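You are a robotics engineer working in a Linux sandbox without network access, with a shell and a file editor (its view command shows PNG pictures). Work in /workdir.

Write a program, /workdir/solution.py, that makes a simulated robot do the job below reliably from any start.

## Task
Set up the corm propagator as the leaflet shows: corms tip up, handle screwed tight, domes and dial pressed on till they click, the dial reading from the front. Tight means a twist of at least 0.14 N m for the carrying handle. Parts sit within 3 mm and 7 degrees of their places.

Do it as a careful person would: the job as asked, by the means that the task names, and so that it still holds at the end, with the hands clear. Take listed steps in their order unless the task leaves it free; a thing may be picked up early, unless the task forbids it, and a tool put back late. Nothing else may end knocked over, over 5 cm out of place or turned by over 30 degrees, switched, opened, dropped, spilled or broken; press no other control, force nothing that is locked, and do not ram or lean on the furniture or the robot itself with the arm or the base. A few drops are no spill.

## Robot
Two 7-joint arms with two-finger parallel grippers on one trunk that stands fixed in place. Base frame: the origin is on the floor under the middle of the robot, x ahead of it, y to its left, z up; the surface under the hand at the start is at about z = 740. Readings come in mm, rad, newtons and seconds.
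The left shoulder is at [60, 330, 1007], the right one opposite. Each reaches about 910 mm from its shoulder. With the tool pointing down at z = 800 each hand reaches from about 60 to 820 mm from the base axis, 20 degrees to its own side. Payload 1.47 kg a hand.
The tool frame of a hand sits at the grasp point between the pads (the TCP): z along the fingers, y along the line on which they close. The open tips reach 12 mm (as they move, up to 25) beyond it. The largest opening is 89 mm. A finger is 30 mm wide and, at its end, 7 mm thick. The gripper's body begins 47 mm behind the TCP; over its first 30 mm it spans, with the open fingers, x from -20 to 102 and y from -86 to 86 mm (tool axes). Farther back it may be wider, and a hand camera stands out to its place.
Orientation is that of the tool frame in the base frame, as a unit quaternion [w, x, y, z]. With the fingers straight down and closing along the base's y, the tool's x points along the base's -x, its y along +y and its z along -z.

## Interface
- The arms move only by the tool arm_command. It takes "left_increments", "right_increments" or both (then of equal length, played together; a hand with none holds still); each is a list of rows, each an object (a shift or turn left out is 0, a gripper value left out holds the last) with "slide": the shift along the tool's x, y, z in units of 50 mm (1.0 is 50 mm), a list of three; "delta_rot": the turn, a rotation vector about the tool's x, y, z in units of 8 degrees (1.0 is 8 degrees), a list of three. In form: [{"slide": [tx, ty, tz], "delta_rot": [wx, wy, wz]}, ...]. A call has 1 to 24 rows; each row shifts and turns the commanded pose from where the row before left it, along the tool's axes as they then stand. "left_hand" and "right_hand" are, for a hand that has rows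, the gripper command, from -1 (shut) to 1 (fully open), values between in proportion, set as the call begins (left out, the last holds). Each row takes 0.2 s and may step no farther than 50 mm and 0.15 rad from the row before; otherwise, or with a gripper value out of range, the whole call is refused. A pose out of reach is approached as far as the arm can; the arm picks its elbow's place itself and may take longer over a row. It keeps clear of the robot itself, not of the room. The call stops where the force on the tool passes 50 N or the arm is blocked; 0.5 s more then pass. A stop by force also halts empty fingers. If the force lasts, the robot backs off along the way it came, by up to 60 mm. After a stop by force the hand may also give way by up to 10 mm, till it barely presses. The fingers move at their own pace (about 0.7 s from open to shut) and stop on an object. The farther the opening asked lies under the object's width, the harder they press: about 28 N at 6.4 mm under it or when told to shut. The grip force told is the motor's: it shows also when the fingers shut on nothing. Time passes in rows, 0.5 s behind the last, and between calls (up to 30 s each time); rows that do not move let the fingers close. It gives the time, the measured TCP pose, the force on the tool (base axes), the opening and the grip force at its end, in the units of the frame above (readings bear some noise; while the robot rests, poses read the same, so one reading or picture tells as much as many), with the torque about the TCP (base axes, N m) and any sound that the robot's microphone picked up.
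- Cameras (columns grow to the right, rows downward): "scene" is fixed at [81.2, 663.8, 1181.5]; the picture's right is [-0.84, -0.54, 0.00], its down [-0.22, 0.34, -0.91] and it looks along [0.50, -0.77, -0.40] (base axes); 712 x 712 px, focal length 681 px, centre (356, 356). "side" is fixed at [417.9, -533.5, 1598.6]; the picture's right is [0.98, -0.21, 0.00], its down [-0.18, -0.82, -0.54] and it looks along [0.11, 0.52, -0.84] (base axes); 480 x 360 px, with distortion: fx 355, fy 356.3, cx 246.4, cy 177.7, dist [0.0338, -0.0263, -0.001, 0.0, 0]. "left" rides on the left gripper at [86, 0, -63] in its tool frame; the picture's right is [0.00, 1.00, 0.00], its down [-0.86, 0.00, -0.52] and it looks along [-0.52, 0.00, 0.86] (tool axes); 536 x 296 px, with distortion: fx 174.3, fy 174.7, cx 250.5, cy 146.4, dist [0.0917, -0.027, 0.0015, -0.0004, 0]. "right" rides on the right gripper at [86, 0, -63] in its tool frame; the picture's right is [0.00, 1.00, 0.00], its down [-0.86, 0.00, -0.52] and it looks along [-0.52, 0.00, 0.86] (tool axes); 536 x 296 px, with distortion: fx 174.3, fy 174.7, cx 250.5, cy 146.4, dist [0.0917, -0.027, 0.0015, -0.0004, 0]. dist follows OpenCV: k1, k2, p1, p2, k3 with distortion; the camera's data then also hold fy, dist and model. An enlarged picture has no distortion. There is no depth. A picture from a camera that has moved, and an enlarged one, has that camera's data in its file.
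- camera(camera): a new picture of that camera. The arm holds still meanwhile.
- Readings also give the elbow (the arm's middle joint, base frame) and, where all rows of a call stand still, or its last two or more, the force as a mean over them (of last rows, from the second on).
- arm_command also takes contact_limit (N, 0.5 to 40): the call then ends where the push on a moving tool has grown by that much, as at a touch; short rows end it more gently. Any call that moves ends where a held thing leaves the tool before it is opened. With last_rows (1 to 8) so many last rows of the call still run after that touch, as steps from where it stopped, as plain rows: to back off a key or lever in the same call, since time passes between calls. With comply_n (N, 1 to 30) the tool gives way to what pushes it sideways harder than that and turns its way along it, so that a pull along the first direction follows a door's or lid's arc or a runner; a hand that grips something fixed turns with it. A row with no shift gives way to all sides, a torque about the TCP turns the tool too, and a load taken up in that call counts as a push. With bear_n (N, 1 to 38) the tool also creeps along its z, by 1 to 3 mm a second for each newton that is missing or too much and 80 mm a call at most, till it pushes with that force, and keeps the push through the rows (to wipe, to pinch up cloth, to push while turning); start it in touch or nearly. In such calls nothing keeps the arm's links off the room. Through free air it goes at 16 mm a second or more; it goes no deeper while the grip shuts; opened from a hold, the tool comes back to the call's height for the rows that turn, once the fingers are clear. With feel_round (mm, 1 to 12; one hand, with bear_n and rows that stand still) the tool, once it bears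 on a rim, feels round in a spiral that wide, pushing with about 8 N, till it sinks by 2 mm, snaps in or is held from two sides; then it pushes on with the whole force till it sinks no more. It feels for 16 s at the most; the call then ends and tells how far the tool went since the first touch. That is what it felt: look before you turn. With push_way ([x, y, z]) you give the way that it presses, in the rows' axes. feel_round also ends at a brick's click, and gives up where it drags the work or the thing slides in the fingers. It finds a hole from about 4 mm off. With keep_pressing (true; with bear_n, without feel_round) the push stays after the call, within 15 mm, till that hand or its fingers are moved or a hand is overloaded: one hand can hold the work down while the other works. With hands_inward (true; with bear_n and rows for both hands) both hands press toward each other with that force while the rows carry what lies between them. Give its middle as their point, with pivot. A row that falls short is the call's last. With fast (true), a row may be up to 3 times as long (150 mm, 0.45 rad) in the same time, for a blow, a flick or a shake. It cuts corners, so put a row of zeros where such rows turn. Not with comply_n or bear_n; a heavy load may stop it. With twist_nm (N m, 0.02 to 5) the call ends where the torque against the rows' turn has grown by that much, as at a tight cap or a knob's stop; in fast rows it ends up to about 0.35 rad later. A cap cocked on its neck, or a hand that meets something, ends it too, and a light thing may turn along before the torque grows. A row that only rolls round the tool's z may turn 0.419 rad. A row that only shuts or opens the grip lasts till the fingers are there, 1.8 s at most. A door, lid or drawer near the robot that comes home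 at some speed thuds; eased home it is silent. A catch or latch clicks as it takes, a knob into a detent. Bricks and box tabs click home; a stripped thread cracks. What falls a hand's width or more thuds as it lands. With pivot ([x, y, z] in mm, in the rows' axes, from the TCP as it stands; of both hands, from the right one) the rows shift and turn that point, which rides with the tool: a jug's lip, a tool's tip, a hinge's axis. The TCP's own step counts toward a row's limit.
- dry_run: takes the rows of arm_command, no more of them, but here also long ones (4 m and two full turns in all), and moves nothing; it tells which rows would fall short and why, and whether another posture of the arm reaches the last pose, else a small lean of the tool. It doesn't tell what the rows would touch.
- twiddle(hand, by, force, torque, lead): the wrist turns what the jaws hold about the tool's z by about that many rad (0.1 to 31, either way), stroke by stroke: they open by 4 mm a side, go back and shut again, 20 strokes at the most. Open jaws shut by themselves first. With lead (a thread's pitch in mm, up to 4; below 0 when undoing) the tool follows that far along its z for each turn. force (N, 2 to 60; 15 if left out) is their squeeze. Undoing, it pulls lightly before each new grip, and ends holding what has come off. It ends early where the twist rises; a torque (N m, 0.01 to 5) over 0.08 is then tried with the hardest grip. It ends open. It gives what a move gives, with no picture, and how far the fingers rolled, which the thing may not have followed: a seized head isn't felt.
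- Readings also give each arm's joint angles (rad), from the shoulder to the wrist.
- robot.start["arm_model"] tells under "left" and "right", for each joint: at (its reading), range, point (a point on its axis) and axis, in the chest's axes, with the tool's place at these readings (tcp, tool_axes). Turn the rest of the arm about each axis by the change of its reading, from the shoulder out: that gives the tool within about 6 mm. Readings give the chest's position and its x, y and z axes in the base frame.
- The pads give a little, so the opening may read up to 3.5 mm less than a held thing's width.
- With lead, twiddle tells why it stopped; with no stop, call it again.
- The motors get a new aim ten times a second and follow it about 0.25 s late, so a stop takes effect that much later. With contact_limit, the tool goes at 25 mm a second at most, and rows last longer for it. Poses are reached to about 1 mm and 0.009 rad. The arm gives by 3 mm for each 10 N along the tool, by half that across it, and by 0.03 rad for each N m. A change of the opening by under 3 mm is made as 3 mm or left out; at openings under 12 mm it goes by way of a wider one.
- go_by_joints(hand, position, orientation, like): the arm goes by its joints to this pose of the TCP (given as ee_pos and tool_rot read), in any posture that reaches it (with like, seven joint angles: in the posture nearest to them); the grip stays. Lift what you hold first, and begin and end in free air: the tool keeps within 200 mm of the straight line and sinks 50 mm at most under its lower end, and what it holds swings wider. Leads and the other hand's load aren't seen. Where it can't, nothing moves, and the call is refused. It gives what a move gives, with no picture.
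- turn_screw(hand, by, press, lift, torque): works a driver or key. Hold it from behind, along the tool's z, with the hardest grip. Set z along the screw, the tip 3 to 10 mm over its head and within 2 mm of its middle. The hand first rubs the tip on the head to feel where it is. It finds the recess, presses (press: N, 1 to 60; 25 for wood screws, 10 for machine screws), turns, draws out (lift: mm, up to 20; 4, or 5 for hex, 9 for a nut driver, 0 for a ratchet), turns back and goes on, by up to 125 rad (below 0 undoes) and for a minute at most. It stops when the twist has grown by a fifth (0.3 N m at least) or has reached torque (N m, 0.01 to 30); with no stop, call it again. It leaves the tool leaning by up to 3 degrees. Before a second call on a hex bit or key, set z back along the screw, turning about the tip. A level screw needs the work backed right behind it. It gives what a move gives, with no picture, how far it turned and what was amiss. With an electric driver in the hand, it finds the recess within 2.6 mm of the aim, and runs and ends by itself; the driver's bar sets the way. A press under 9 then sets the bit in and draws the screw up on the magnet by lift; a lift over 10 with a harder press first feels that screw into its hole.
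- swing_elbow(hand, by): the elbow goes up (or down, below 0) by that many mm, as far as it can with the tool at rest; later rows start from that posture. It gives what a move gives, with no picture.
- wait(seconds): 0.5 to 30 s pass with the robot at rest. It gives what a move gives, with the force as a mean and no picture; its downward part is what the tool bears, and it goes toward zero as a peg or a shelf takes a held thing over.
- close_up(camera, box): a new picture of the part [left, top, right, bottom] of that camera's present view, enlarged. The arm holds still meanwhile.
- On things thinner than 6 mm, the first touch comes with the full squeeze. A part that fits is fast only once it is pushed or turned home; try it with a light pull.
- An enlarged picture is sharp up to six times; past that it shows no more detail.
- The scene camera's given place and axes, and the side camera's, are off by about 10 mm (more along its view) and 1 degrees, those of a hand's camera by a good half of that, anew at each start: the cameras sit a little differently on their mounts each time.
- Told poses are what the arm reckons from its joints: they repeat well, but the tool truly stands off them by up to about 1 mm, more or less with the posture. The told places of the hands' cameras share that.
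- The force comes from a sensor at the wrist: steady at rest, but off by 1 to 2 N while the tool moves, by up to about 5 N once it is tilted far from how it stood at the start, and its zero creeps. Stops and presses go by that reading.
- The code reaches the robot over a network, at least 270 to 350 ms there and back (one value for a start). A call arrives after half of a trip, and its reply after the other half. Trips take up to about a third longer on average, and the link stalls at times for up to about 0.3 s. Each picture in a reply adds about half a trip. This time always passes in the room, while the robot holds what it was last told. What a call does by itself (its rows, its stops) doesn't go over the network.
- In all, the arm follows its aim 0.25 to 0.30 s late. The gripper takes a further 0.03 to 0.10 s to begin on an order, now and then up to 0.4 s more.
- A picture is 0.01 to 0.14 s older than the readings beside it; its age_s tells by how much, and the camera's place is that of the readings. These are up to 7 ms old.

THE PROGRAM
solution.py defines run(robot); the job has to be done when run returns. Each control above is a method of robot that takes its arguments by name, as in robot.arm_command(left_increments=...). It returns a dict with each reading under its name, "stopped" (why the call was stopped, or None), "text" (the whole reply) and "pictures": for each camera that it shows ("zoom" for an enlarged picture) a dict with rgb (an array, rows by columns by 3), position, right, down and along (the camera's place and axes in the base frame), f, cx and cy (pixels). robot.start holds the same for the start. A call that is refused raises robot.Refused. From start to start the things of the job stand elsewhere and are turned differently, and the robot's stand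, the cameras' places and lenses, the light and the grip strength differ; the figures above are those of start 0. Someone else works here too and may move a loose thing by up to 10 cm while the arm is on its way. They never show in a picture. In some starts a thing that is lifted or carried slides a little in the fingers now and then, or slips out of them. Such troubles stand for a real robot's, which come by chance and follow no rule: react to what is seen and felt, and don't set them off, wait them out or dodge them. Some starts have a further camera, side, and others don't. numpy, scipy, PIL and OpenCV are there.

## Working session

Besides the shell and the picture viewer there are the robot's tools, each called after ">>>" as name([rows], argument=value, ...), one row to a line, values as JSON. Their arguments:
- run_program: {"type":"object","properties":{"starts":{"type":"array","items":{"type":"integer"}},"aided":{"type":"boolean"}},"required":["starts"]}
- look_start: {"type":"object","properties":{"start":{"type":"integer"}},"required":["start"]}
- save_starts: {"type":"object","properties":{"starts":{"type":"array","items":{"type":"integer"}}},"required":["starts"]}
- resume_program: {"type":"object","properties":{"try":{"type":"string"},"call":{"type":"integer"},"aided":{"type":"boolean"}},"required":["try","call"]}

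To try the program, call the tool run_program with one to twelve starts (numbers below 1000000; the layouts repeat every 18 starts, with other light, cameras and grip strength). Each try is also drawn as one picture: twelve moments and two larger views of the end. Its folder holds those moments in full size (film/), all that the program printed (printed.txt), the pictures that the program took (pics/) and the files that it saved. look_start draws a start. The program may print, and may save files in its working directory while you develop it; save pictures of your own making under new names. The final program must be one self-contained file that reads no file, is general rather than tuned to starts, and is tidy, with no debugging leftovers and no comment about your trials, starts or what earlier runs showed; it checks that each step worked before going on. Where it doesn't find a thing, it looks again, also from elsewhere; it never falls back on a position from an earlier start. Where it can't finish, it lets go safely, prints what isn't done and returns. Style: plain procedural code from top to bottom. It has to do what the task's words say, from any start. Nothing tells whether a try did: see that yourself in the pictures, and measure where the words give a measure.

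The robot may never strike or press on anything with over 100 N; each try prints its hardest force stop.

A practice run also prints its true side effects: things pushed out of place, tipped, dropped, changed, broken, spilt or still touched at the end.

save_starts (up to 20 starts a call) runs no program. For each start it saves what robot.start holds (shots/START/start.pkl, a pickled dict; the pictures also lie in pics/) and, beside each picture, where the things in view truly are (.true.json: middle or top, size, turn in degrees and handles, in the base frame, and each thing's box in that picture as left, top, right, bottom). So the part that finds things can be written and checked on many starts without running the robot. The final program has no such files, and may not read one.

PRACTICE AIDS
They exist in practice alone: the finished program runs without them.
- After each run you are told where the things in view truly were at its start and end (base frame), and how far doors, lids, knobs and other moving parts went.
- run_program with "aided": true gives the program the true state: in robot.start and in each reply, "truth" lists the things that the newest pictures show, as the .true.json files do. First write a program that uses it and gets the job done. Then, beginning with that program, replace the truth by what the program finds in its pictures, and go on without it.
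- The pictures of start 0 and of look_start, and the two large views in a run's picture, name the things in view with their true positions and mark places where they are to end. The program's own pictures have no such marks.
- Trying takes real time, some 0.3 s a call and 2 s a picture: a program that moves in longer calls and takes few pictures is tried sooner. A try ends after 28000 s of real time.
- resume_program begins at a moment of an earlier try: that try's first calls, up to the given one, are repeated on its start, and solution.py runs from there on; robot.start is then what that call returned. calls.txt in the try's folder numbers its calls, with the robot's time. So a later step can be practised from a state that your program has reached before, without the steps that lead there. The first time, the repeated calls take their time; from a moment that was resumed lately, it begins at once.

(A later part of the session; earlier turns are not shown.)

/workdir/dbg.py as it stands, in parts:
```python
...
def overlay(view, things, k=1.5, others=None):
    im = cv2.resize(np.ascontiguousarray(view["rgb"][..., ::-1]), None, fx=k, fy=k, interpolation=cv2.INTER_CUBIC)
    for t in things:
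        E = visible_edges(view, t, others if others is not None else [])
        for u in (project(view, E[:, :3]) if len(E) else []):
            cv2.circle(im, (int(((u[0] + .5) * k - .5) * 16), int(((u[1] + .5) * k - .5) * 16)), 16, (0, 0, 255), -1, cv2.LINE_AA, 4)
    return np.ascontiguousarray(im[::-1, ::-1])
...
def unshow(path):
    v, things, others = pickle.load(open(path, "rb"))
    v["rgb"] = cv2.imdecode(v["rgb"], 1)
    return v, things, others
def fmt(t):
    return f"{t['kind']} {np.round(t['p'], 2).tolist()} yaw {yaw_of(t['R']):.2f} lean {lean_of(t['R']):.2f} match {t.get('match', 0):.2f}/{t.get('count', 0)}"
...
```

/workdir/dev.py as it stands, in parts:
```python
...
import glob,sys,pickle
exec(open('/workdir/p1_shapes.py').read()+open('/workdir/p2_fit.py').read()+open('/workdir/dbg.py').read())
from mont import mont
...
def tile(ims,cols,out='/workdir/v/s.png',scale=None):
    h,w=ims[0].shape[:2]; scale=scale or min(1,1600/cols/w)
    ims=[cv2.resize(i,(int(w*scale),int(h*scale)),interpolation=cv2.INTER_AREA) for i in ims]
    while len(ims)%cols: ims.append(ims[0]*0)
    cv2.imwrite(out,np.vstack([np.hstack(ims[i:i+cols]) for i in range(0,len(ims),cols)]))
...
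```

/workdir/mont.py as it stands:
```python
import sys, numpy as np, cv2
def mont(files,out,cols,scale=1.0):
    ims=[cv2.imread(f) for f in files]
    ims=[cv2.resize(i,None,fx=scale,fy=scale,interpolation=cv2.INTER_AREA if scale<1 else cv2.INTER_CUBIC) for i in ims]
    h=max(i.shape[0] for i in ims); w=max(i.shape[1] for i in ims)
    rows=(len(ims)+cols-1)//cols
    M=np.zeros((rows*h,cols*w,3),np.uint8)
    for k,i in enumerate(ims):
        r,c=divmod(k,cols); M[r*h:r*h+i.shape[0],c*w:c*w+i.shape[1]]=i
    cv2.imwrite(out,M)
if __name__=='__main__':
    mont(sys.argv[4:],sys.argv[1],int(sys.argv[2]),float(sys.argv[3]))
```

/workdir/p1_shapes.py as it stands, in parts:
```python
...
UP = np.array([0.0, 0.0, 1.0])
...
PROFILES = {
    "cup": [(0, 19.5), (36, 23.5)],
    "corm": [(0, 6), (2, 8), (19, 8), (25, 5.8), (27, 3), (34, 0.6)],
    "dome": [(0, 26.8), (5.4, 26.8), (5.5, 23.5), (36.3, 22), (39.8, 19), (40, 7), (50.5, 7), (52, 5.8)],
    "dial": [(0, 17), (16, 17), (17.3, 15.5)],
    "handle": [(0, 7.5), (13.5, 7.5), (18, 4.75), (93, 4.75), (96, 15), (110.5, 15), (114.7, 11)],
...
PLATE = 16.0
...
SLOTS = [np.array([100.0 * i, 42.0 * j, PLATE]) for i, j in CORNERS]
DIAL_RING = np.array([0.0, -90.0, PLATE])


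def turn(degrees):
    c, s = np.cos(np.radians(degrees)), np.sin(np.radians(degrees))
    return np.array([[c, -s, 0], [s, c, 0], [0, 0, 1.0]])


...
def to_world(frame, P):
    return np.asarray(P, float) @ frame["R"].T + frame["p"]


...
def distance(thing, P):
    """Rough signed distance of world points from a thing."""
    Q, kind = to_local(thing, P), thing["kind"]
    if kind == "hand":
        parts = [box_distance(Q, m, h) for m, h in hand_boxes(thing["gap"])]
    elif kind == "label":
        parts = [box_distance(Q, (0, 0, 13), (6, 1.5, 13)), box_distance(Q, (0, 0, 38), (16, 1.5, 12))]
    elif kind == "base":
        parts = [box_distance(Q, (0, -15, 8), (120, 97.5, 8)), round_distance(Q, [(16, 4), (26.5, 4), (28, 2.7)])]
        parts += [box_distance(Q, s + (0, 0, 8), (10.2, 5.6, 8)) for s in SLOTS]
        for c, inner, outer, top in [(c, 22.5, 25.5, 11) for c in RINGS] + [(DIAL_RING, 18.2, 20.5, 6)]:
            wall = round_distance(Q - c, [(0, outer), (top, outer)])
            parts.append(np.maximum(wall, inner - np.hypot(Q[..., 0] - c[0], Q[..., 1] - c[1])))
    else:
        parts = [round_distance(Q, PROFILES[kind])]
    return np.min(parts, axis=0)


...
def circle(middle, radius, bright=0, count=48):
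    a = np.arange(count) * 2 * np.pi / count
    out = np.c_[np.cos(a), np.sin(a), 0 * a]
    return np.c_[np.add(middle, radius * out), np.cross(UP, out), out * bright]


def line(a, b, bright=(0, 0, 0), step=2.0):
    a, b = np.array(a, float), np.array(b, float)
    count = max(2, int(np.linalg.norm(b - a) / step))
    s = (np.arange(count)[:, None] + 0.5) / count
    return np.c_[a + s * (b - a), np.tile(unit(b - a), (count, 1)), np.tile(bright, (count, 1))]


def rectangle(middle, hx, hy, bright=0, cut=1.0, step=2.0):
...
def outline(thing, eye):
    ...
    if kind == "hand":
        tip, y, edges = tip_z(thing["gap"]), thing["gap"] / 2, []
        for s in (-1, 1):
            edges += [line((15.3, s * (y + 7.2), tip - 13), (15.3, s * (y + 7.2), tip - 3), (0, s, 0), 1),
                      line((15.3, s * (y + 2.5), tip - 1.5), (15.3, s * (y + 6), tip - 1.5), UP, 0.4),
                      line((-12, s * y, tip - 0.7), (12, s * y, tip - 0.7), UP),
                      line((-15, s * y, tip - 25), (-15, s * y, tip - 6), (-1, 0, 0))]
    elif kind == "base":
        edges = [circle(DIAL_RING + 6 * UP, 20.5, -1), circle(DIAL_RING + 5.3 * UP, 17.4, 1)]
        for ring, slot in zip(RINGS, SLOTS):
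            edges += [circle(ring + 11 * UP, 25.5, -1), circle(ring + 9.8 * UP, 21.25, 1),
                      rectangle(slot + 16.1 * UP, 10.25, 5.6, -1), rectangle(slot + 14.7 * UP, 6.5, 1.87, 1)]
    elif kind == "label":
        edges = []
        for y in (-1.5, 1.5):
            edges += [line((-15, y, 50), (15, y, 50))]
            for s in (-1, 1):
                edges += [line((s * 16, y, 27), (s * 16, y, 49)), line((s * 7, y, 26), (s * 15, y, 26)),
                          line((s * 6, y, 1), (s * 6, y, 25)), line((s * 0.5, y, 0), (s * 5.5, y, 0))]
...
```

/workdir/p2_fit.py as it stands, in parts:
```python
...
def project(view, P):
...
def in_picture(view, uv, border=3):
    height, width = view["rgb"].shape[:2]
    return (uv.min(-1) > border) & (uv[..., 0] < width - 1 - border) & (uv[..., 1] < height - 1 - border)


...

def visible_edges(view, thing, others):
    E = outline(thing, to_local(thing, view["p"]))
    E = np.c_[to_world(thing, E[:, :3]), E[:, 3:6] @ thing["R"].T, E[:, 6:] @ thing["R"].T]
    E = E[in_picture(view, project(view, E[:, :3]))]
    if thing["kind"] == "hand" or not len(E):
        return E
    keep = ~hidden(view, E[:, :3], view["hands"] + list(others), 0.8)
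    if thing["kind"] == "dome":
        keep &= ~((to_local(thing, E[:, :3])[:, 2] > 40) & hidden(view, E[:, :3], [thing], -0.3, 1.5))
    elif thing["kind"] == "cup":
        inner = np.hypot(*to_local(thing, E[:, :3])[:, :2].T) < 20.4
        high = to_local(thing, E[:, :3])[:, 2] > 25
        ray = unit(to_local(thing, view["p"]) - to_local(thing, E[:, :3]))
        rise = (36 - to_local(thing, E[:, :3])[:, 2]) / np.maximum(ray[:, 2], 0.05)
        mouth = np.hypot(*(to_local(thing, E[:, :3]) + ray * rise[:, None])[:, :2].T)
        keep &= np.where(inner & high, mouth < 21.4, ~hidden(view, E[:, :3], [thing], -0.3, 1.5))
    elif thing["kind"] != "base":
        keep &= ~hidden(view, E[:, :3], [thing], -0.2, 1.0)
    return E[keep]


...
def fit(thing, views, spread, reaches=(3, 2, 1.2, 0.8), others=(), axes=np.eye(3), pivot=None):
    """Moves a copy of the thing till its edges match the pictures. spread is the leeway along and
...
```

View /workdir/v/a.png

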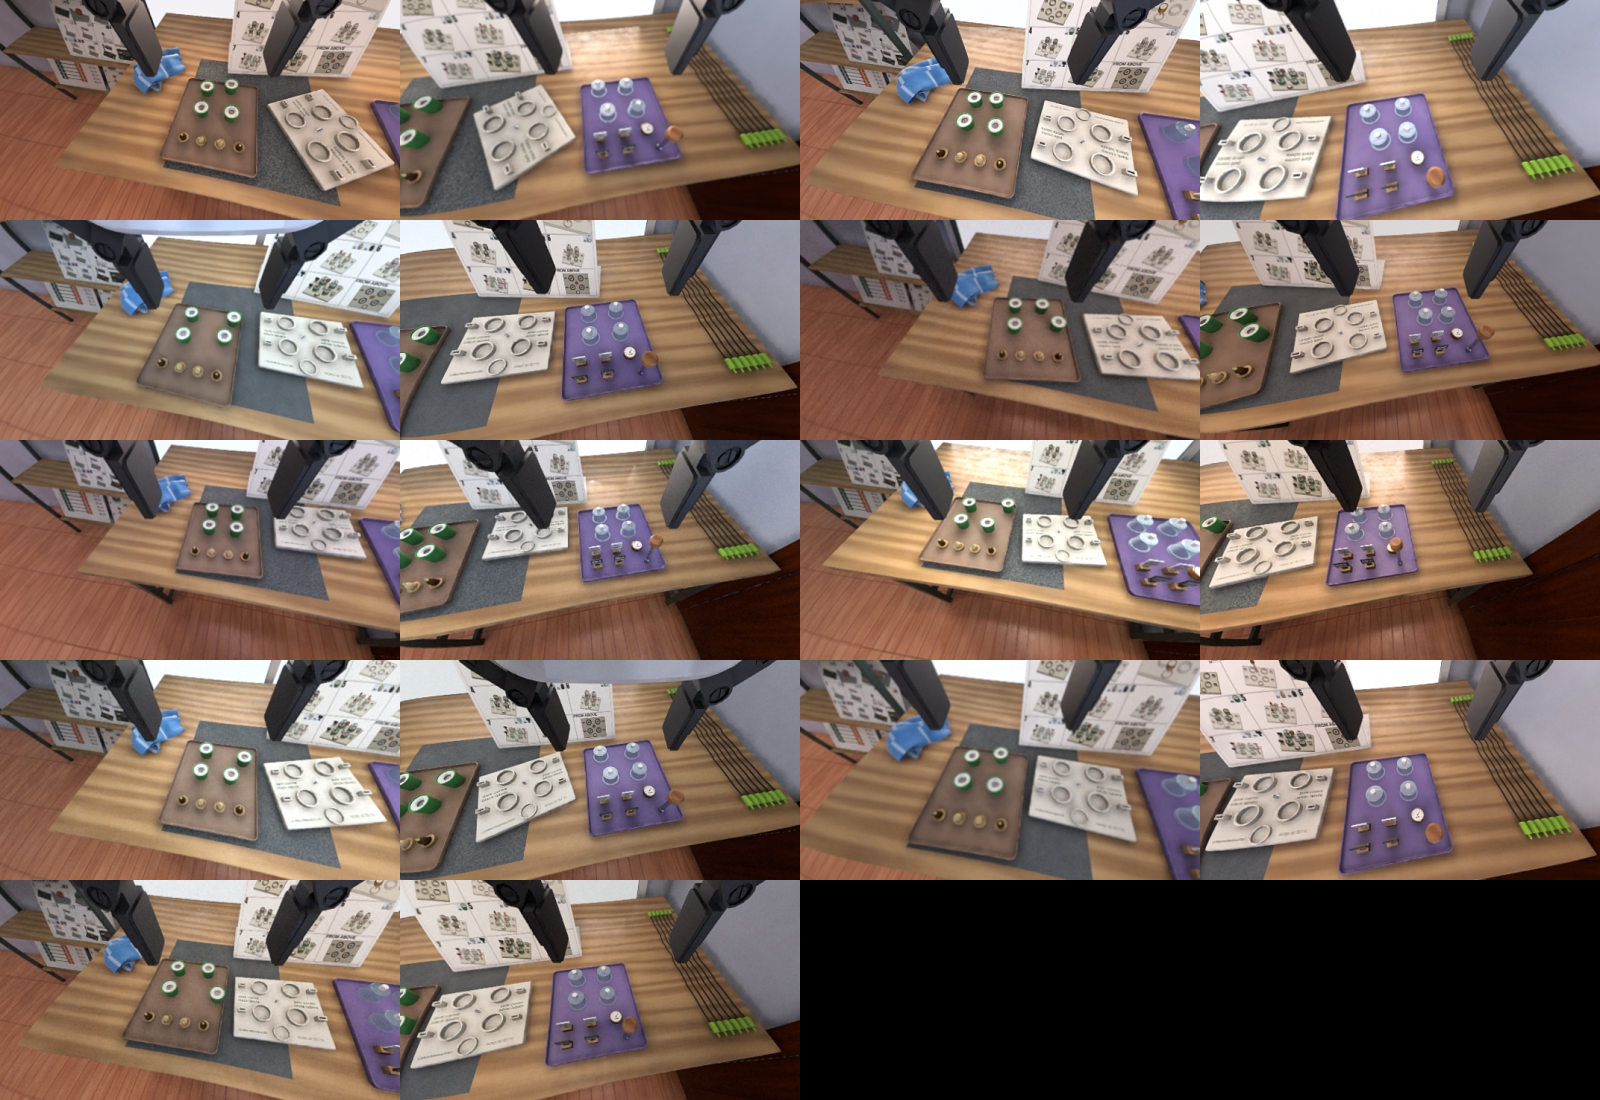

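View /workdir/v/s.png

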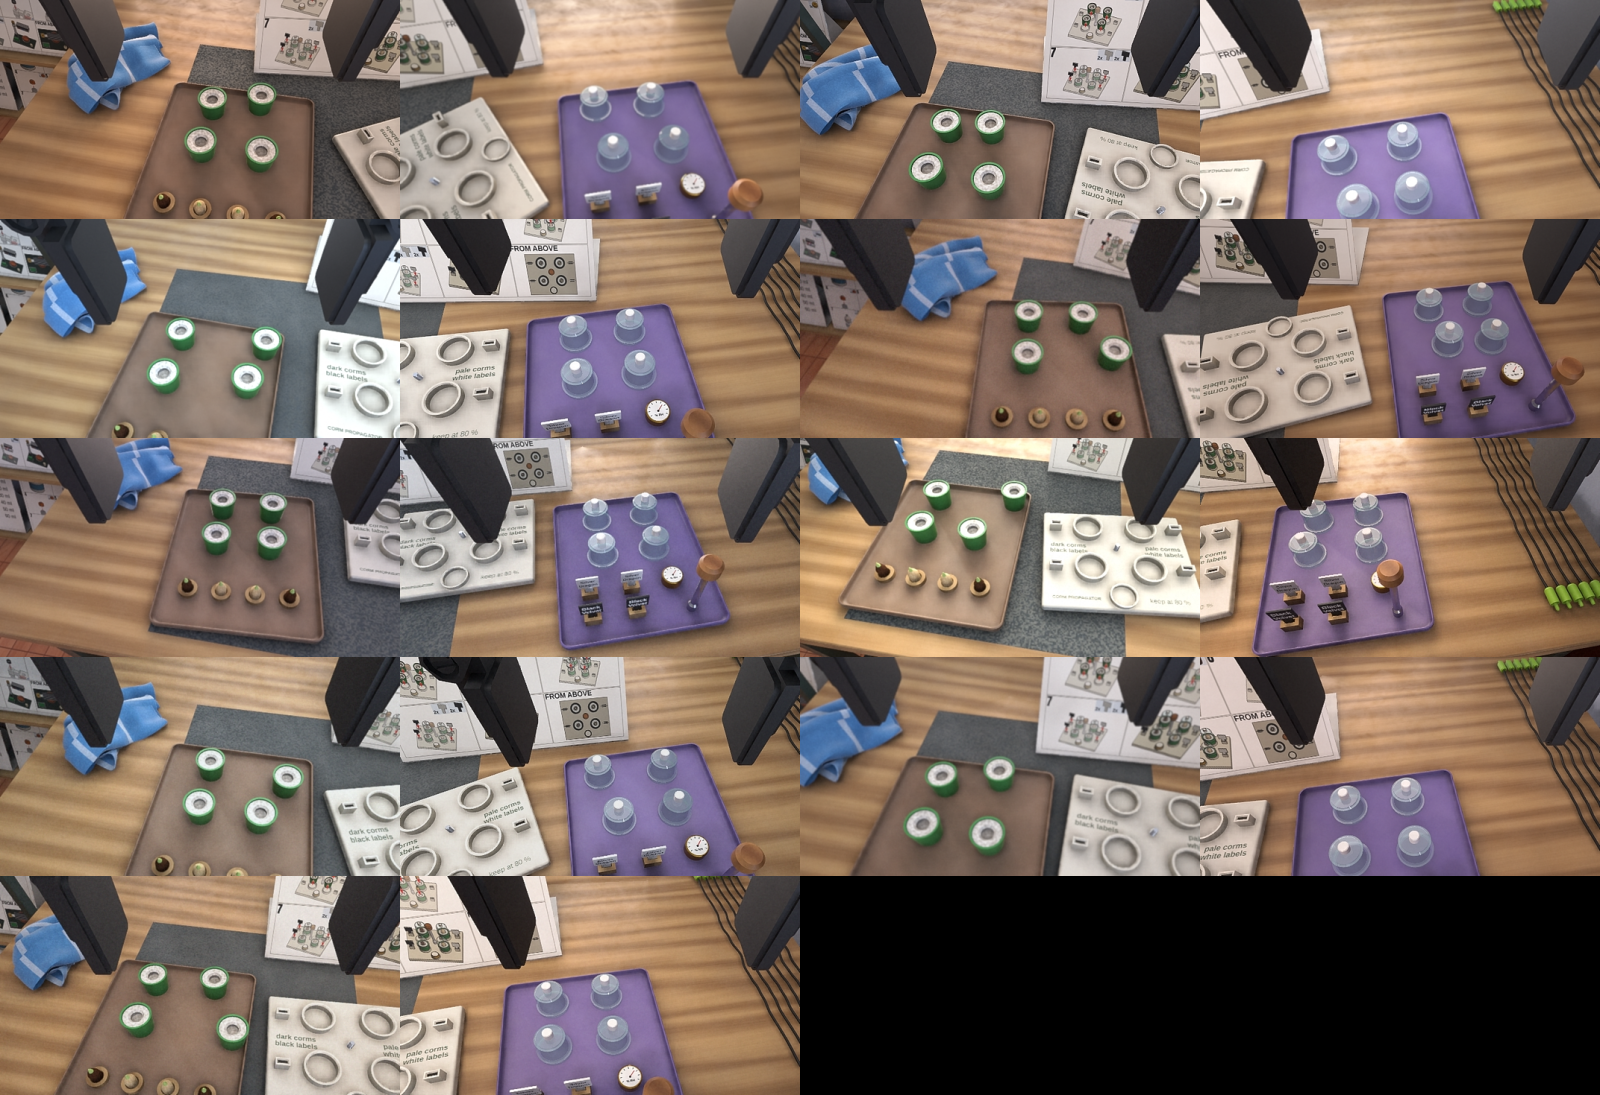

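```bash
cd /workdir; cat >> dev.py <<'EOF'
def plan(view,z,x0,x1,y0,y1,k=1.0):
    xs=np.arange(x1,x0,-1/k); ys=np.arange(y1,y0,-1/k)
    P=np.stack(np.broadcast_arrays(xs[:,None],ys[None],z),-1)
    uv=project(view,P).astype(np.float32)
    im=cv2.remap(np.ascontiguousarray(view['rgb'][...,::-1]),uv[...,0],uv[...,1],cv2.INTER_CUBIC)
    for x in range(int(np.ceil(x0/50)*50),int(x1),50):
        r=int(round((x1-x)*k)); cv2.line(im,(0,r),(8,r),(0,255,255)); cv2.putText(im,str(x),(8,r+4),0,.35,(0,255,255))
    for y in range(int(np.ceil(y0/50)*50),int(y1),50):
        c=int(round((y1-y)*k)); cv2.line(im,(c,0),(c,8),(0,255,255)); cv2.putText(im,str(y),(c-12,18),0,.35,(0,255,255))
    return im
def load(run,s,n): return unshow(glob.glob(f'/workdir/runs/{run:03d}_start{s}/d{n:03d}_*.pkl')[0])[0]
EOF
cat > tv.py <<'EOF'
exec(open('/workdir/dev.py').read())
ims=[plan(load(20,4,2),753,460,860,80,440,2),plan(load(20,4,5),753,460,860,-500,-140,2),plan(load(20,6,1),753,360,760,80,440,2),plan(load(20,6,4),753,360,760,-500,-140,2)]
tile(ims,2)
EOF
python3 tv.py
```

```text
(no output)
```

View /workdir/v/s.png

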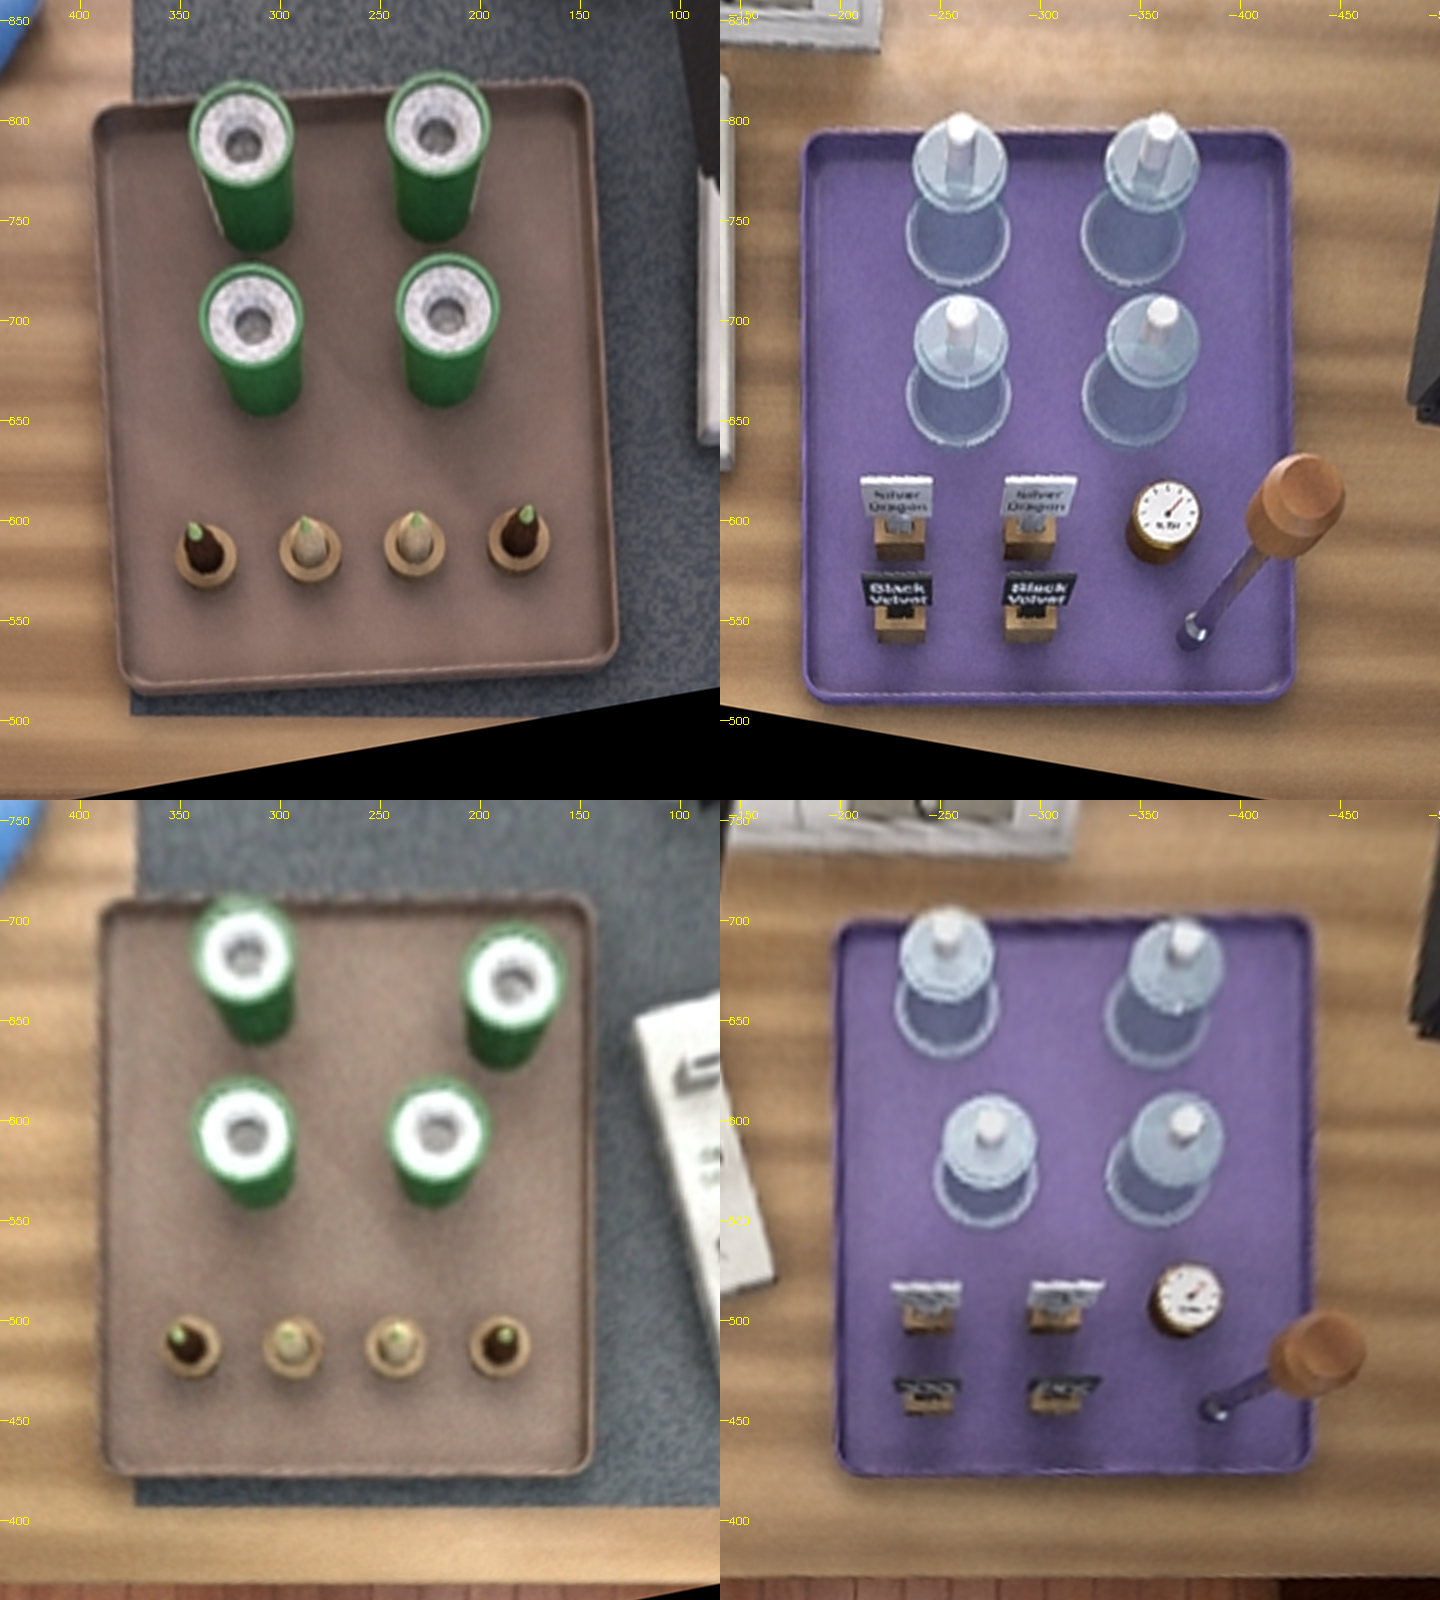

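```bash
cd /workdir; cat > p2b_find.py <<'EOF'


# ---------------------------------------------------------------- finding things
def ramp(value, low, high):
    return np.clip((value - low) / (high - low), 0, 1)


def evidence(view, slack):
    """Pictures that tell how clear an edge of each of eight directions is within 'slack' pixels,
    and how well each pixel fits a few colours."""
    rgb = cv2.GaussianBlur(view["rgb"].astype(np.float32), (0, 0), 0.8)
    image = cv2.GaussianBlur(np.log(rgb + 12), (0, 0), max(0.7, slack / 3))
    dv, du = np.gradient(image, axis=(0, 1))
    across = [np.sqrt(((du * np.cos(a) + dv * np.sin(a)) ** 2).mean(2)) for a in np.arange(8) * np.pi / 8]
    disc = cv2.getStructuringElement(cv2.MORPH_ELLIPSE, (2 * round(slack) + 1,) * 2)
    edges = []
    for k in range(8):
        clear = ramp((across[k] - 1.5 * across[k - 4]) * max(1.5, slack / 2), 0.01, 0.06).astype(np.float32)
        edges.append((cv2.dilate(clear, disc) + cv2.GaussianBlur(clear, (0, 0), slack / 2)) / 2)
    red, green, blue = np.moveaxis(rgb + 1, 2, 0)
    usual = np.median(rgb.reshape(-1, 3), 0)
    colours = {"green": ramp(green / np.maximum(red, blue), 0.92, 1.08),
               "white": ramp(rgb.min(2) / rgb.max(2).clip(1), 0.62, 0.76) * ramp(rgb.min(2) / usual.mean(), 0.8, 1.1),
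               "dark": ramp(rgb.max(2) / usual.max(), 0.6, 0.42),
               "wood": ramp(red / blue, 1.25, 1.55) * ramp(red / green, 0.98, 1.08),
               "purple": ramp(blue / green, 1.2, 1.45)}
    return np.array(edges), colours


def sample(image, uv, layer=None):
    height, width = image.shape[-2:]
    u, v = np.rint(uv[..., 0]).astype(int), np.rint(uv[..., 1]).astype(int)
    inside = (u >= 0) & (v >= 0) & (u < width) & (v < height)
    u, v = u * inside, v * inside
    return (image[v, u] if layer is None else image[layer, v, u]) * inside


def search(view, name, middle, half, step, turns, count):
    """The best few places for a thing on a grid round 'middle', going by its edges and colours."""
    kind = name.split()[-1]
    edges, colours = evidence(view, max(1.0, 0.6 * step * view["f"] / np.linalg.norm(view["p"] - middle)))
    xs, ys = (np.arange(-h, h + 1, step) for h in half)
    grid = middle + np.stack(np.broadcast_arrays(xs[:, None], ys[None], 0.0), -1).reshape(-1, 3)
    facing = np.zeros(len(grid))
    if kind in PROFILES:
        facing = np.angle(((grid - view["p"]) @ (1, 1j, 0)) / ((middle - view["p"]) @ (1, 1j, 0)))
    spin = Rot.from_rotvec(facing[:, None] * UP).as_matrix().transpose(0, 2, 1)
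    scores = []
    for R in turns:
        thing = {"kind": kind, "p": middle, "R": R}
        E = visible_edges(dict(view, hands=[]), thing, [], clip=False)
        E = E[::max(1, len(E) // 70)]
        uv = project(view, grid[:, None] + (E[:, :3] - middle) @ spin)
        way = project(view, grid[:, None] + (E[:, :3] + E[:, 3:6] - middle) @ spin) - uv
        layer = np.rint(np.arctan2(-way[..., 0], way[..., 1]) * 8 / np.pi).astype(int) % 8
        score = sample(edges, uv, layer).mean(1)
        for colour, wanted, P in MARKS[name]:
            share = sample(colours[colour], project(view, grid[:, None] + np.dot(P, R.T) @ spin)).mean(1)
            score *= 0.2 + 0.8 * (share if wanted else 1 - share)
        scores.append(score)
    best, which = np.max(scores, 0), np.argmax(scores, 0)
    found = []
    for _ in range(count):
        i = best.argmax()
        found.append({"name": name, "kind": kind, "p": grid[i], "R": turns[which[i]], "score": best[i]})
        best = best * (np.linalg.norm(grid - grid[i], axis=1) > 20)
    return found
EOF
python3 - <<'EOF'
import re
s=open('/workdir/p1_shapes.py').read()
s=s.replace('''    elif kind == "base":
        edges = [circle(DIAL_RING''','''    elif kind == "tray":
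        edges = [rectangle(15 * UP, *TRAY, cut=15, step=8)]
    elif kind == "base":
        edges = [circle(DIAL_RING''')
s=s.replace('''DIAL_RING = np.array([0.0, -90.0, PLATE])
''','''DIAL_RING = np.array([0.0, -90.0, PLATE])
TRAY = (144.0, 123.0)
''')
s=s.replace('''circle(DIAL_RING + 5.3 * UP, 17.4, 1)]''','''circle(DIAL_RING + 5.3 * UP, 17.4, 1)]
        if thing.get("rough"):
            edges += [rectangle((0, -15, 15), 120, 97.5, cut=8, step=3)]''')
s+='''

def disc(z, radius, count=8):
    return circle(z * UP, radius, count=count)[:, :3]


PLAQUE = [(x, 0, z) for x in (-13, 0, 13) for z in (29, 47)]
# Where a thing shows (or doesn't show) a colour.
MARKS = {
    "brown tray": [("purple", False, disc(4, 80)), ("white", False, disc(4, 80))],
    "purple tray": [("purple", True, disc(4, 105, 24))],
    "base": [("white", True, disc(16, 78, 16))],
    "cup": [("green", True, disc(35, 22, 12)), ("white", True, disc(34, 15))],
    "dark corm": [("green", True, disc(31, 0.7)), ("green", False, disc(31, 9)), ("dark", True, disc(16, 4.5))],
    "pale corm": [("green", True, disc(31, 0.7)), ("green", False, disc(31, 9)), ("dark", False, disc(16, 4.5))],
    "dome": [("white", True, disc(52, 3.5)), ("green", False, disc(36, 21)), ("wood", False, disc(38, 15))],
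    "dial": [("white", True, disc(17.3, 11.5)), ("white", False, disc(17.3, 20))],
    "handle": [("wood", True, np.r_[disc(114, 7), disc(103, 9)])],
    "black label": [("dark", True, PLAQUE), ("wood", True, [(-9.5, 0, 12), (9.5, 0, 12)])],
    "white label": [("white", True, PLAQUE), ("wood", True, [(-9.5, 0, 12), (9.5, 0, 12)])],
}
'''
open('/workdir/p1_shapes.py','w').write(s)
s=open('/workdir/p2_fit.py').read()
s=s.replace('def visible_edges(view, thing, others):','def visible_edges(view, thing, others, clip=True):')
s=s.replace('''    E = E[in_picture(view, project(view, E[:, :3]))]
''','''    E = E[in_picture(view, project(view, E[:, :3]))] if clip else E
''')
s=s.replace('elif thing["kind"] != "base":','elif thing["kind"] not in ("base", "tray"):')
open('/workdir/p2_fit.py','w').write(s)
s=open('/workdir/p2b_find.py').read()
s=s.replace('thing = {"kind": kind, "p": middle, "R": R}','thing = {"kind": kind, "p": middle, "R": R, "rough": True}')
open('/workdir/p2b_find.py','w').write(s)
s=open('/workdir/dev.py').read()
s=s.replace("open('/workdir/p2_fit.py').read()+","open('/workdir/p2_fit.py').read()+open('/workdir/p2b_find.py').read()+")
open('/workdir/dev.py','w').write(s)
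EOF
cat > tv.py <<'EOF'
exec(open('/workdir/dev.py').read())
ims=[]
for s in range(9):
    for n,name,y in ((1,'brown tray',330),(4,'purple tray',-260)):
        v=load(20,s,n); t0=time.time()
        f=search(v,name,np.array([620,y,740.]),(200,260),6,[turn(a) for a in range(-20,21,4)],3)
        t=fit(f[0],[v],(10,10,0,0,0,5),(8,5,3)); t1=time.time()
        b=search(v,'base',np.array([640,30,740.]),(190,190),6,[turn(a) for a in range(0,360,5)],3)
        bb=fit(b[0],[v],(10,10,0,0,0,5),(6,4,2.5))
        print(s,name,[round(c['score'],2) for c in f],fmt(t),'%.1f'%(t1-t0),'|',[round(c['score'],2) for c in b],fmt(bb),'%.1f'%(time.time()-t1))
        ims.append(overlay(v,[t,bb],1))
tile(ims,4)
EOF
python3 tv.py
```

```text
0 brown tray [np.float32(0.78), np.float32(0.61), np.float32(0.59)] tray [573.82, 268.86, 740.0] yaw -0.83 lean 0.00 match 0.94/118 0.9 | [np.float32(0.67), np.float32(0.48), np.float32(0.44)] base [578.24, -14.14, 740.0] yaw 26.91 lean 0.00 match 0.77/640 2.5
0 purple tray [np.float32(0.71), np.float32(0.48), np.float32(0.44)] tray [571.2, -310.51, 740.0] yaw -0.43 lean 0.00 match 0.96/118 0.9 | [np.float32(0.69), np.float32(0.39), np.float32(0.38)] base [579.85, -15.2, 740.0] yaw 25.29 lean 0.00 match 0.43/640 2.4
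1 brown tray [np.float32(0.73), np.float32(0.54), np.float32(0.49)] tray [515.11, 360.54, 740.0] yaw -0.14 lean 0.00 match 0.70/118 0.9 | [np.float32(0.71), np.float32(0.44), np.float32(0.37)] base [527.43, 83.92, 740.0] yaw 81.88 lean 0.00 match 0.83/640 2.4
1 purple tray [np.float32(0.66), np.float32(0.44), np.float32(0.42)] tray [505.81, -209.58, 740.0] yaw -0.20 lean 0.00 match 0.73/115 0.9 | [np.float32(0.65), np.float32(0.41), np.float32(0.4)] base [518.1, 98.05, 740.0] yaw 82.46 lean 0.00 match 0.66/623 2.3
2 brown tray [np.float32(0.51), np.float32(0.46), np.float32(0.44)] tray [539.38, 311.23, 740.0] yaw -4.87 lean 0.00 match 0.72/118 0.8 | [np.float32(0.72), np.float32(0.42), np.float32(0.41)] base [613.6, 19.32, 740.0] yaw -92.39 lean 0.00 match 0.70/640 2.3
2 purple tray [np.float32(0.71), np.float32(0.5), np.float32(0.47)] tray [566.91, -261.68, 740.0] yaw -0.79 lean 0.00 match 0.92/118 0.8 | [np.float32(0.73), np.float32(0.45), np.float32(0.44)] base [626.89, 21.64, 740.0] yaw -92.94 lean 0.00 match 0.78/640 2.2
3 brown tray [np.float32(0.67), np.float32(0.56), np.float32(0.48)] tray [600.31, 231.9, 740.0] yaw 8.21 lean 0.00 match 0.94/118 0.9 | [np.float32(0.73), np.float32(0.46), np.float32(0.46)] base [606.14, -72.2, 740.0] yaw 97.37 lean 0.00 match 0.71/633 2.3
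3 purple tray [np.float32(0.62), np.float32(0.43), np.float32(0.39)] tray [615.13, -354.12, 740.0] yaw -0.59 lean 0.00 match 0.98/118 0.9 | [np.float32(0.74), np.float32(0.47), np.float32(0.46)] base [619.26, -68.11, 740.0] yaw 96.75 lean 0.00 match 0.75/640 2.4
4 brown tray [np.float32(0.53), np.float32(0.51), np.float32(0.48)] tray [607.33, 509.25, 740.0] yaw -0.24 lean 0.00 match 0.70/118 0.9 | [np.float32(0.73), np.float32(0.55), np.float32(0.47)] base [755.71, -34.06, 740.0] yaw -90.36 lean 0.00 match 0.60/640 2.5
4 purple tray [np.float32(0.71), np.float32(0.47), np.float32(0.39)] tray [649.84, -303.7, 740.0] yaw 0.66 lean 0.00 match 0.85/118 0.9 | [np.float32(0.53), np.float32(0.38), np.float32(0.38)] base [734.56, -27.9, 740.0] yaw -91.15 lean 0.00 match 0.36/640 2.4
5 brown tray [np.float32(0.51), np.float32(0.43), np.float32(0.43)] tray [595.46, 423.68, 740.0] yaw 0.29 lean 0.00 match 0.59/118 0.9 | [np.float32(0.76), np.float32(0.47), np.float32(0.43)] base [691.78, 140.1, 740.0] yaw -83.39 lean 0.00 match 0.62/640 2.5
5 purple tray [np.float32(0.32), np.float32(0.23), np.float32(0.21)] tray [653.03, -165.55, 740.0] yaw -0.42 lean 0.00 match 0.97/118 0.9 | [np.float32(0.72), np.float32(0.53), np.float32(0.53)] base [696.61, 133.43, 740.0] yaw -84.16 lean 0.00 match 0.77/640 2.4
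6 brown tray [np.float32(0.57), np.float32(0.57), np.float32(0.55)] tray [565.71, 268.25, 740.0] yaw -0.14 lean 0.00 match 0.92/118 0.9 | [np.float32(0.73), np.float32(0.44), np.float32(0.44)] base [602.94, -13.3, 740.0] yaw -74.76 lean 0.00 match 0.73/640 2.6
6 purple tray [np.float32(0.67), np.float32(0.41), np.float32(0.41)] tray [556.54, -319.07, 740.0] yaw 0.24 lean 0.00 match 0.74/118 0.9 | [np.float32(0.61), np.float32(0.39), np.float32(0.39)] base [594.0, -34.11, 740.0] yaw -74.41 lean 0.00 match 0.40/640 2.5
7 brown tray [np.float32(0.81), np.float32(0.51), np.float32(0.51)] tray [511.71, 360.59, 740.0] yaw 0.81 lean 0.00 match 0.93/118 0.9 | [np.float32(0.66), np.float32(0.4), np.float32(0.4)] base [578.13, 89.26, 740.0] yaw -92.66 lean 0.00 match 0.59/640 3.3
7 purple tray [np.float32(0.7), np.float32(0.45), np.float32(0.44)] tray [513.73, -213.24, 740.0] yaw -0.32 lean 0.00 match 0.91/118 1.0 | [np.float32(0.74), np.float32(0.4), np.float32(0.39)] base [571.27, 81.5, 740.0] yaw -93.51 lean 0.00 match 0.86/640 2.5
8 brown tray [np.float32(0.77), np.float32(0.61), np.float32(0.54)] tray [562.51, 363.07, 740.0] yaw -0.15 lean 0.00 match 0.88/118 0.9 | [np.float32(0.67), np.float32(0.39), np.float32(0.38)] base [583.41, 96.94, 740.0] yaw -84.25 lean 0.00 match 0.36/640 2.8
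8 purple tray [np.float32(0.58), np.float32(0.39), np.float32(0.38)] tray [562.11, -217.01, 740.0] yaw -0.05 lean 0.00 match 0.81/118 1.1 | [np.float32(0.74), np.float32(0.43), np.float32(0.41)] base [589.41, 85.38, 740.0] yaw -87.51 lean 0.00 match 0.79/640 2.7
```

```bash
cd /workdir; cat > tv.py <<'EOF'
exec(open('/workdir/dev.py').read())
def col(v,P):
    uv=project(v,np.array(P,float)); ok=in_picture(v,uv); uv=np.rint(uv[ok]).astype(int)
    return np.median(v['rgb'][uv[:,1],uv[:,0]].astype(float),0)
TR={0:(573,269),1:(515,360),2:(545,311),3:(600,232),4:(665,260),5:(665,420),6:(565,268),7:(511,360),8:(562,363)}
for s in range(9):
    v=load(20,s,1)
    b=search(v,'base',np.array([640,30,740.]),(190,190),6,[turn(a) for a in range(0,360,5)],1)[0]
    w=col(v,to_world(b,disc(16,78,40)))
    o=np.r_[TR[s],744]
    br=col(v,o+np.r_[disc(0,30,20),disc(0,105,30)]); tb=col(v,o+(-60,190,-4)+disc(0,30,20))
    f=lambda c:'%s rg %.2f gb %.2f'%(c.round(),c[0]/c[1],c[1]/c[2])
    print(s,'base',f(w),'| brown',f(br/w*200),'| table',f(tb/w*200), '| raw brown',f(br),'| raw table',f(tb))
    v=load(20,s,4)
    b=search(v,'base',np.array([640,30,740.]),(190,190),6,[turn(a) for a in range(0,360,5)],1)[0]
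    w=col(v,to_world(b,disc(16,78,40)))
    t=search(v,'purple tray',np.array([620,-260,740.]),(200,260),6,[turn(0)],1)[0]
    pu=col(v,to_world(t,disc(4,110,40)))
    print('  base',f(w),'| purple',f(pu/w*200),'| raw',f(pu))
EOF
python3 tv.py
```

```text
0 base [182. 164. 152.] rg 1.11 gb 1.08 | brown [125. 108.  99.] rg 1.15 gb 1.10 | table [185. 147. 109.] rg 1.26 gb 1.36 | raw brown [114.  89.  75.] rg 1.28 gb 1.19 | raw table [168. 121.  82.] rg 1.39 gb 1.47
  base [178. 169. 158.] rg 1.05 gb 1.07 | purple [131. 119. 182.] rg 1.10 gb 0.65 | raw [116. 100. 144.] rg 1.15 gb 0.70
1 base [224. 210. 198.] rg 1.07 gb 1.06 | brown [126. 109.  97.] rg 1.16 gb 1.12 | table [148. 119.  90.] rg 1.25 gb 1.32 | raw brown [141. 114.  96.] rg 1.24 gb 1.19 | raw table [166. 124.  89.] rg 1.33 gb 1.40
  base [222. 213. 202.] rg 1.04 gb 1.06 | purple [133. 117. 174.] rg 1.13 gb 0.67 | raw [148. 125. 176.] rg 1.18 gb 0.71
2 base [203. 208. 204.] rg 0.98 gb 1.02 | brown [126. 109. 100.] rg 1.16 gb 1.09 | table [160. 132. 104.] rg 1.21 gb 1.27 | raw brown [128. 113. 102.] rg 1.13 gb 1.11 | raw table [162. 137. 106.] rg 1.18 gb 1.29
  base [188. 182. 174.] rg 1.04 gb 1.04 | purple [122. 111. 160.] rg 1.10 gb 0.69 | raw [115. 100. 140.] rg 1.14 gb 0.72
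3 base [181. 164. 153.] rg 1.10 gb 1.07 | brown [134. 115. 104.] rg 1.17 gb 1.10 | table [167. 136. 105.] rg 1.23 gb 1.30 | raw brown [121.  94.  80.] rg 1.29 gb 1.18 | raw table [152. 112.  80.] rg 1.36 gb 1.39
  base [197. 178. 164.] rg 1.10 gb 1.09 | purple [116. 103. 156.] rg 1.12 gb 0.66 | raw [114.  92. 128.] rg 1.24 gb 0.72
4 base [166. 160. 161.] rg 1.04 gb 0.99 | brown [142. 122. 111.] rg 1.16 gb 1.10 | table [196. 155. 116.] rg 1.26 gb 1.34 | raw brown [118.  98.  90.] rg 1.21 gb 1.09 | raw table [163. 124.  93.] rg 1.31 gb 1.33
  base [176. 177. 172.] rg 0.99 gb 1.03 | purple [130. 116. 175.] rg 1.12 gb 0.66 | raw [114. 102. 150.] rg 1.11 gb 0.68
5 base [237. 232. 214.] rg 1.02 gb 1.08 | brown [153. 134. 122.] rg 1.14 gb 1.10 | table [186. 151. 114.] rg 1.23 gb 1.33 | raw brown [182. 155. 131.] rg 1.17 gb 1.18 | raw table [220. 174. 122.] rg 1.26 gb 1.43
  base [206. 190. 174.] rg 1.08 gb 1.10 | purple [143. 127. 178.] rg 1.13 gb 0.71 | raw [147. 120. 154.] rg 1.22 gb 0.78
6 base [222. 218. 208.] rg 1.02 gb 1.05 | brown [133. 116. 108.] rg 1.15 gb 1.07 | table [163. 134. 101.] rg 1.21 gb 1.33 | raw brown [148. 126. 112.] rg 1.17 gb 1.12 | raw table [180. 146. 105.] rg 1.24 gb 1.39
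  base [198. 192. 184.] rg 1.03 gb 1.04 | purple [113. 103. 153.] rg 1.10 gb 0.68 | raw [112. 100. 141.] rg 1.13 gb 0.71
7 base [171. 165. 158.] rg 1.04 gb 1.04 | brown [127. 110.  98.] rg 1.16 gb 1.11 | table [161. 127.  95.] rg 1.27 gb 1.33 | raw brown [108.  90.  78.] rg 1.20 gb 1.16 | raw table [138. 104.  76.] rg 1.32 gb 1.38
  base [180. 168. 158.] rg 1.07 gb 1.06 | purple [129. 115. 172.] rg 1.13 gb 0.67 | raw [116.  96. 136.] rg 1.21 gb 0.71
8 base [198. 186. 174.] rg 1.06 gb 1.07 | brown [127. 108.  99.] rg 1.17 gb 1.10 | table [154. 123.  93.] rg 1.25 gb 1.33 | raw brown [126. 101.  86.] rg 1.24 gb 1.17 | raw table [152. 115.  80.] rg 1.33 gb 1.43
  base [192. 179. 167.] rg 1.07 gb 1.07 | purple [122. 108. 156.] rg 1.13 gb 0.69 | raw [116.  96. 130.] rg 1.21 gb 0.74
```

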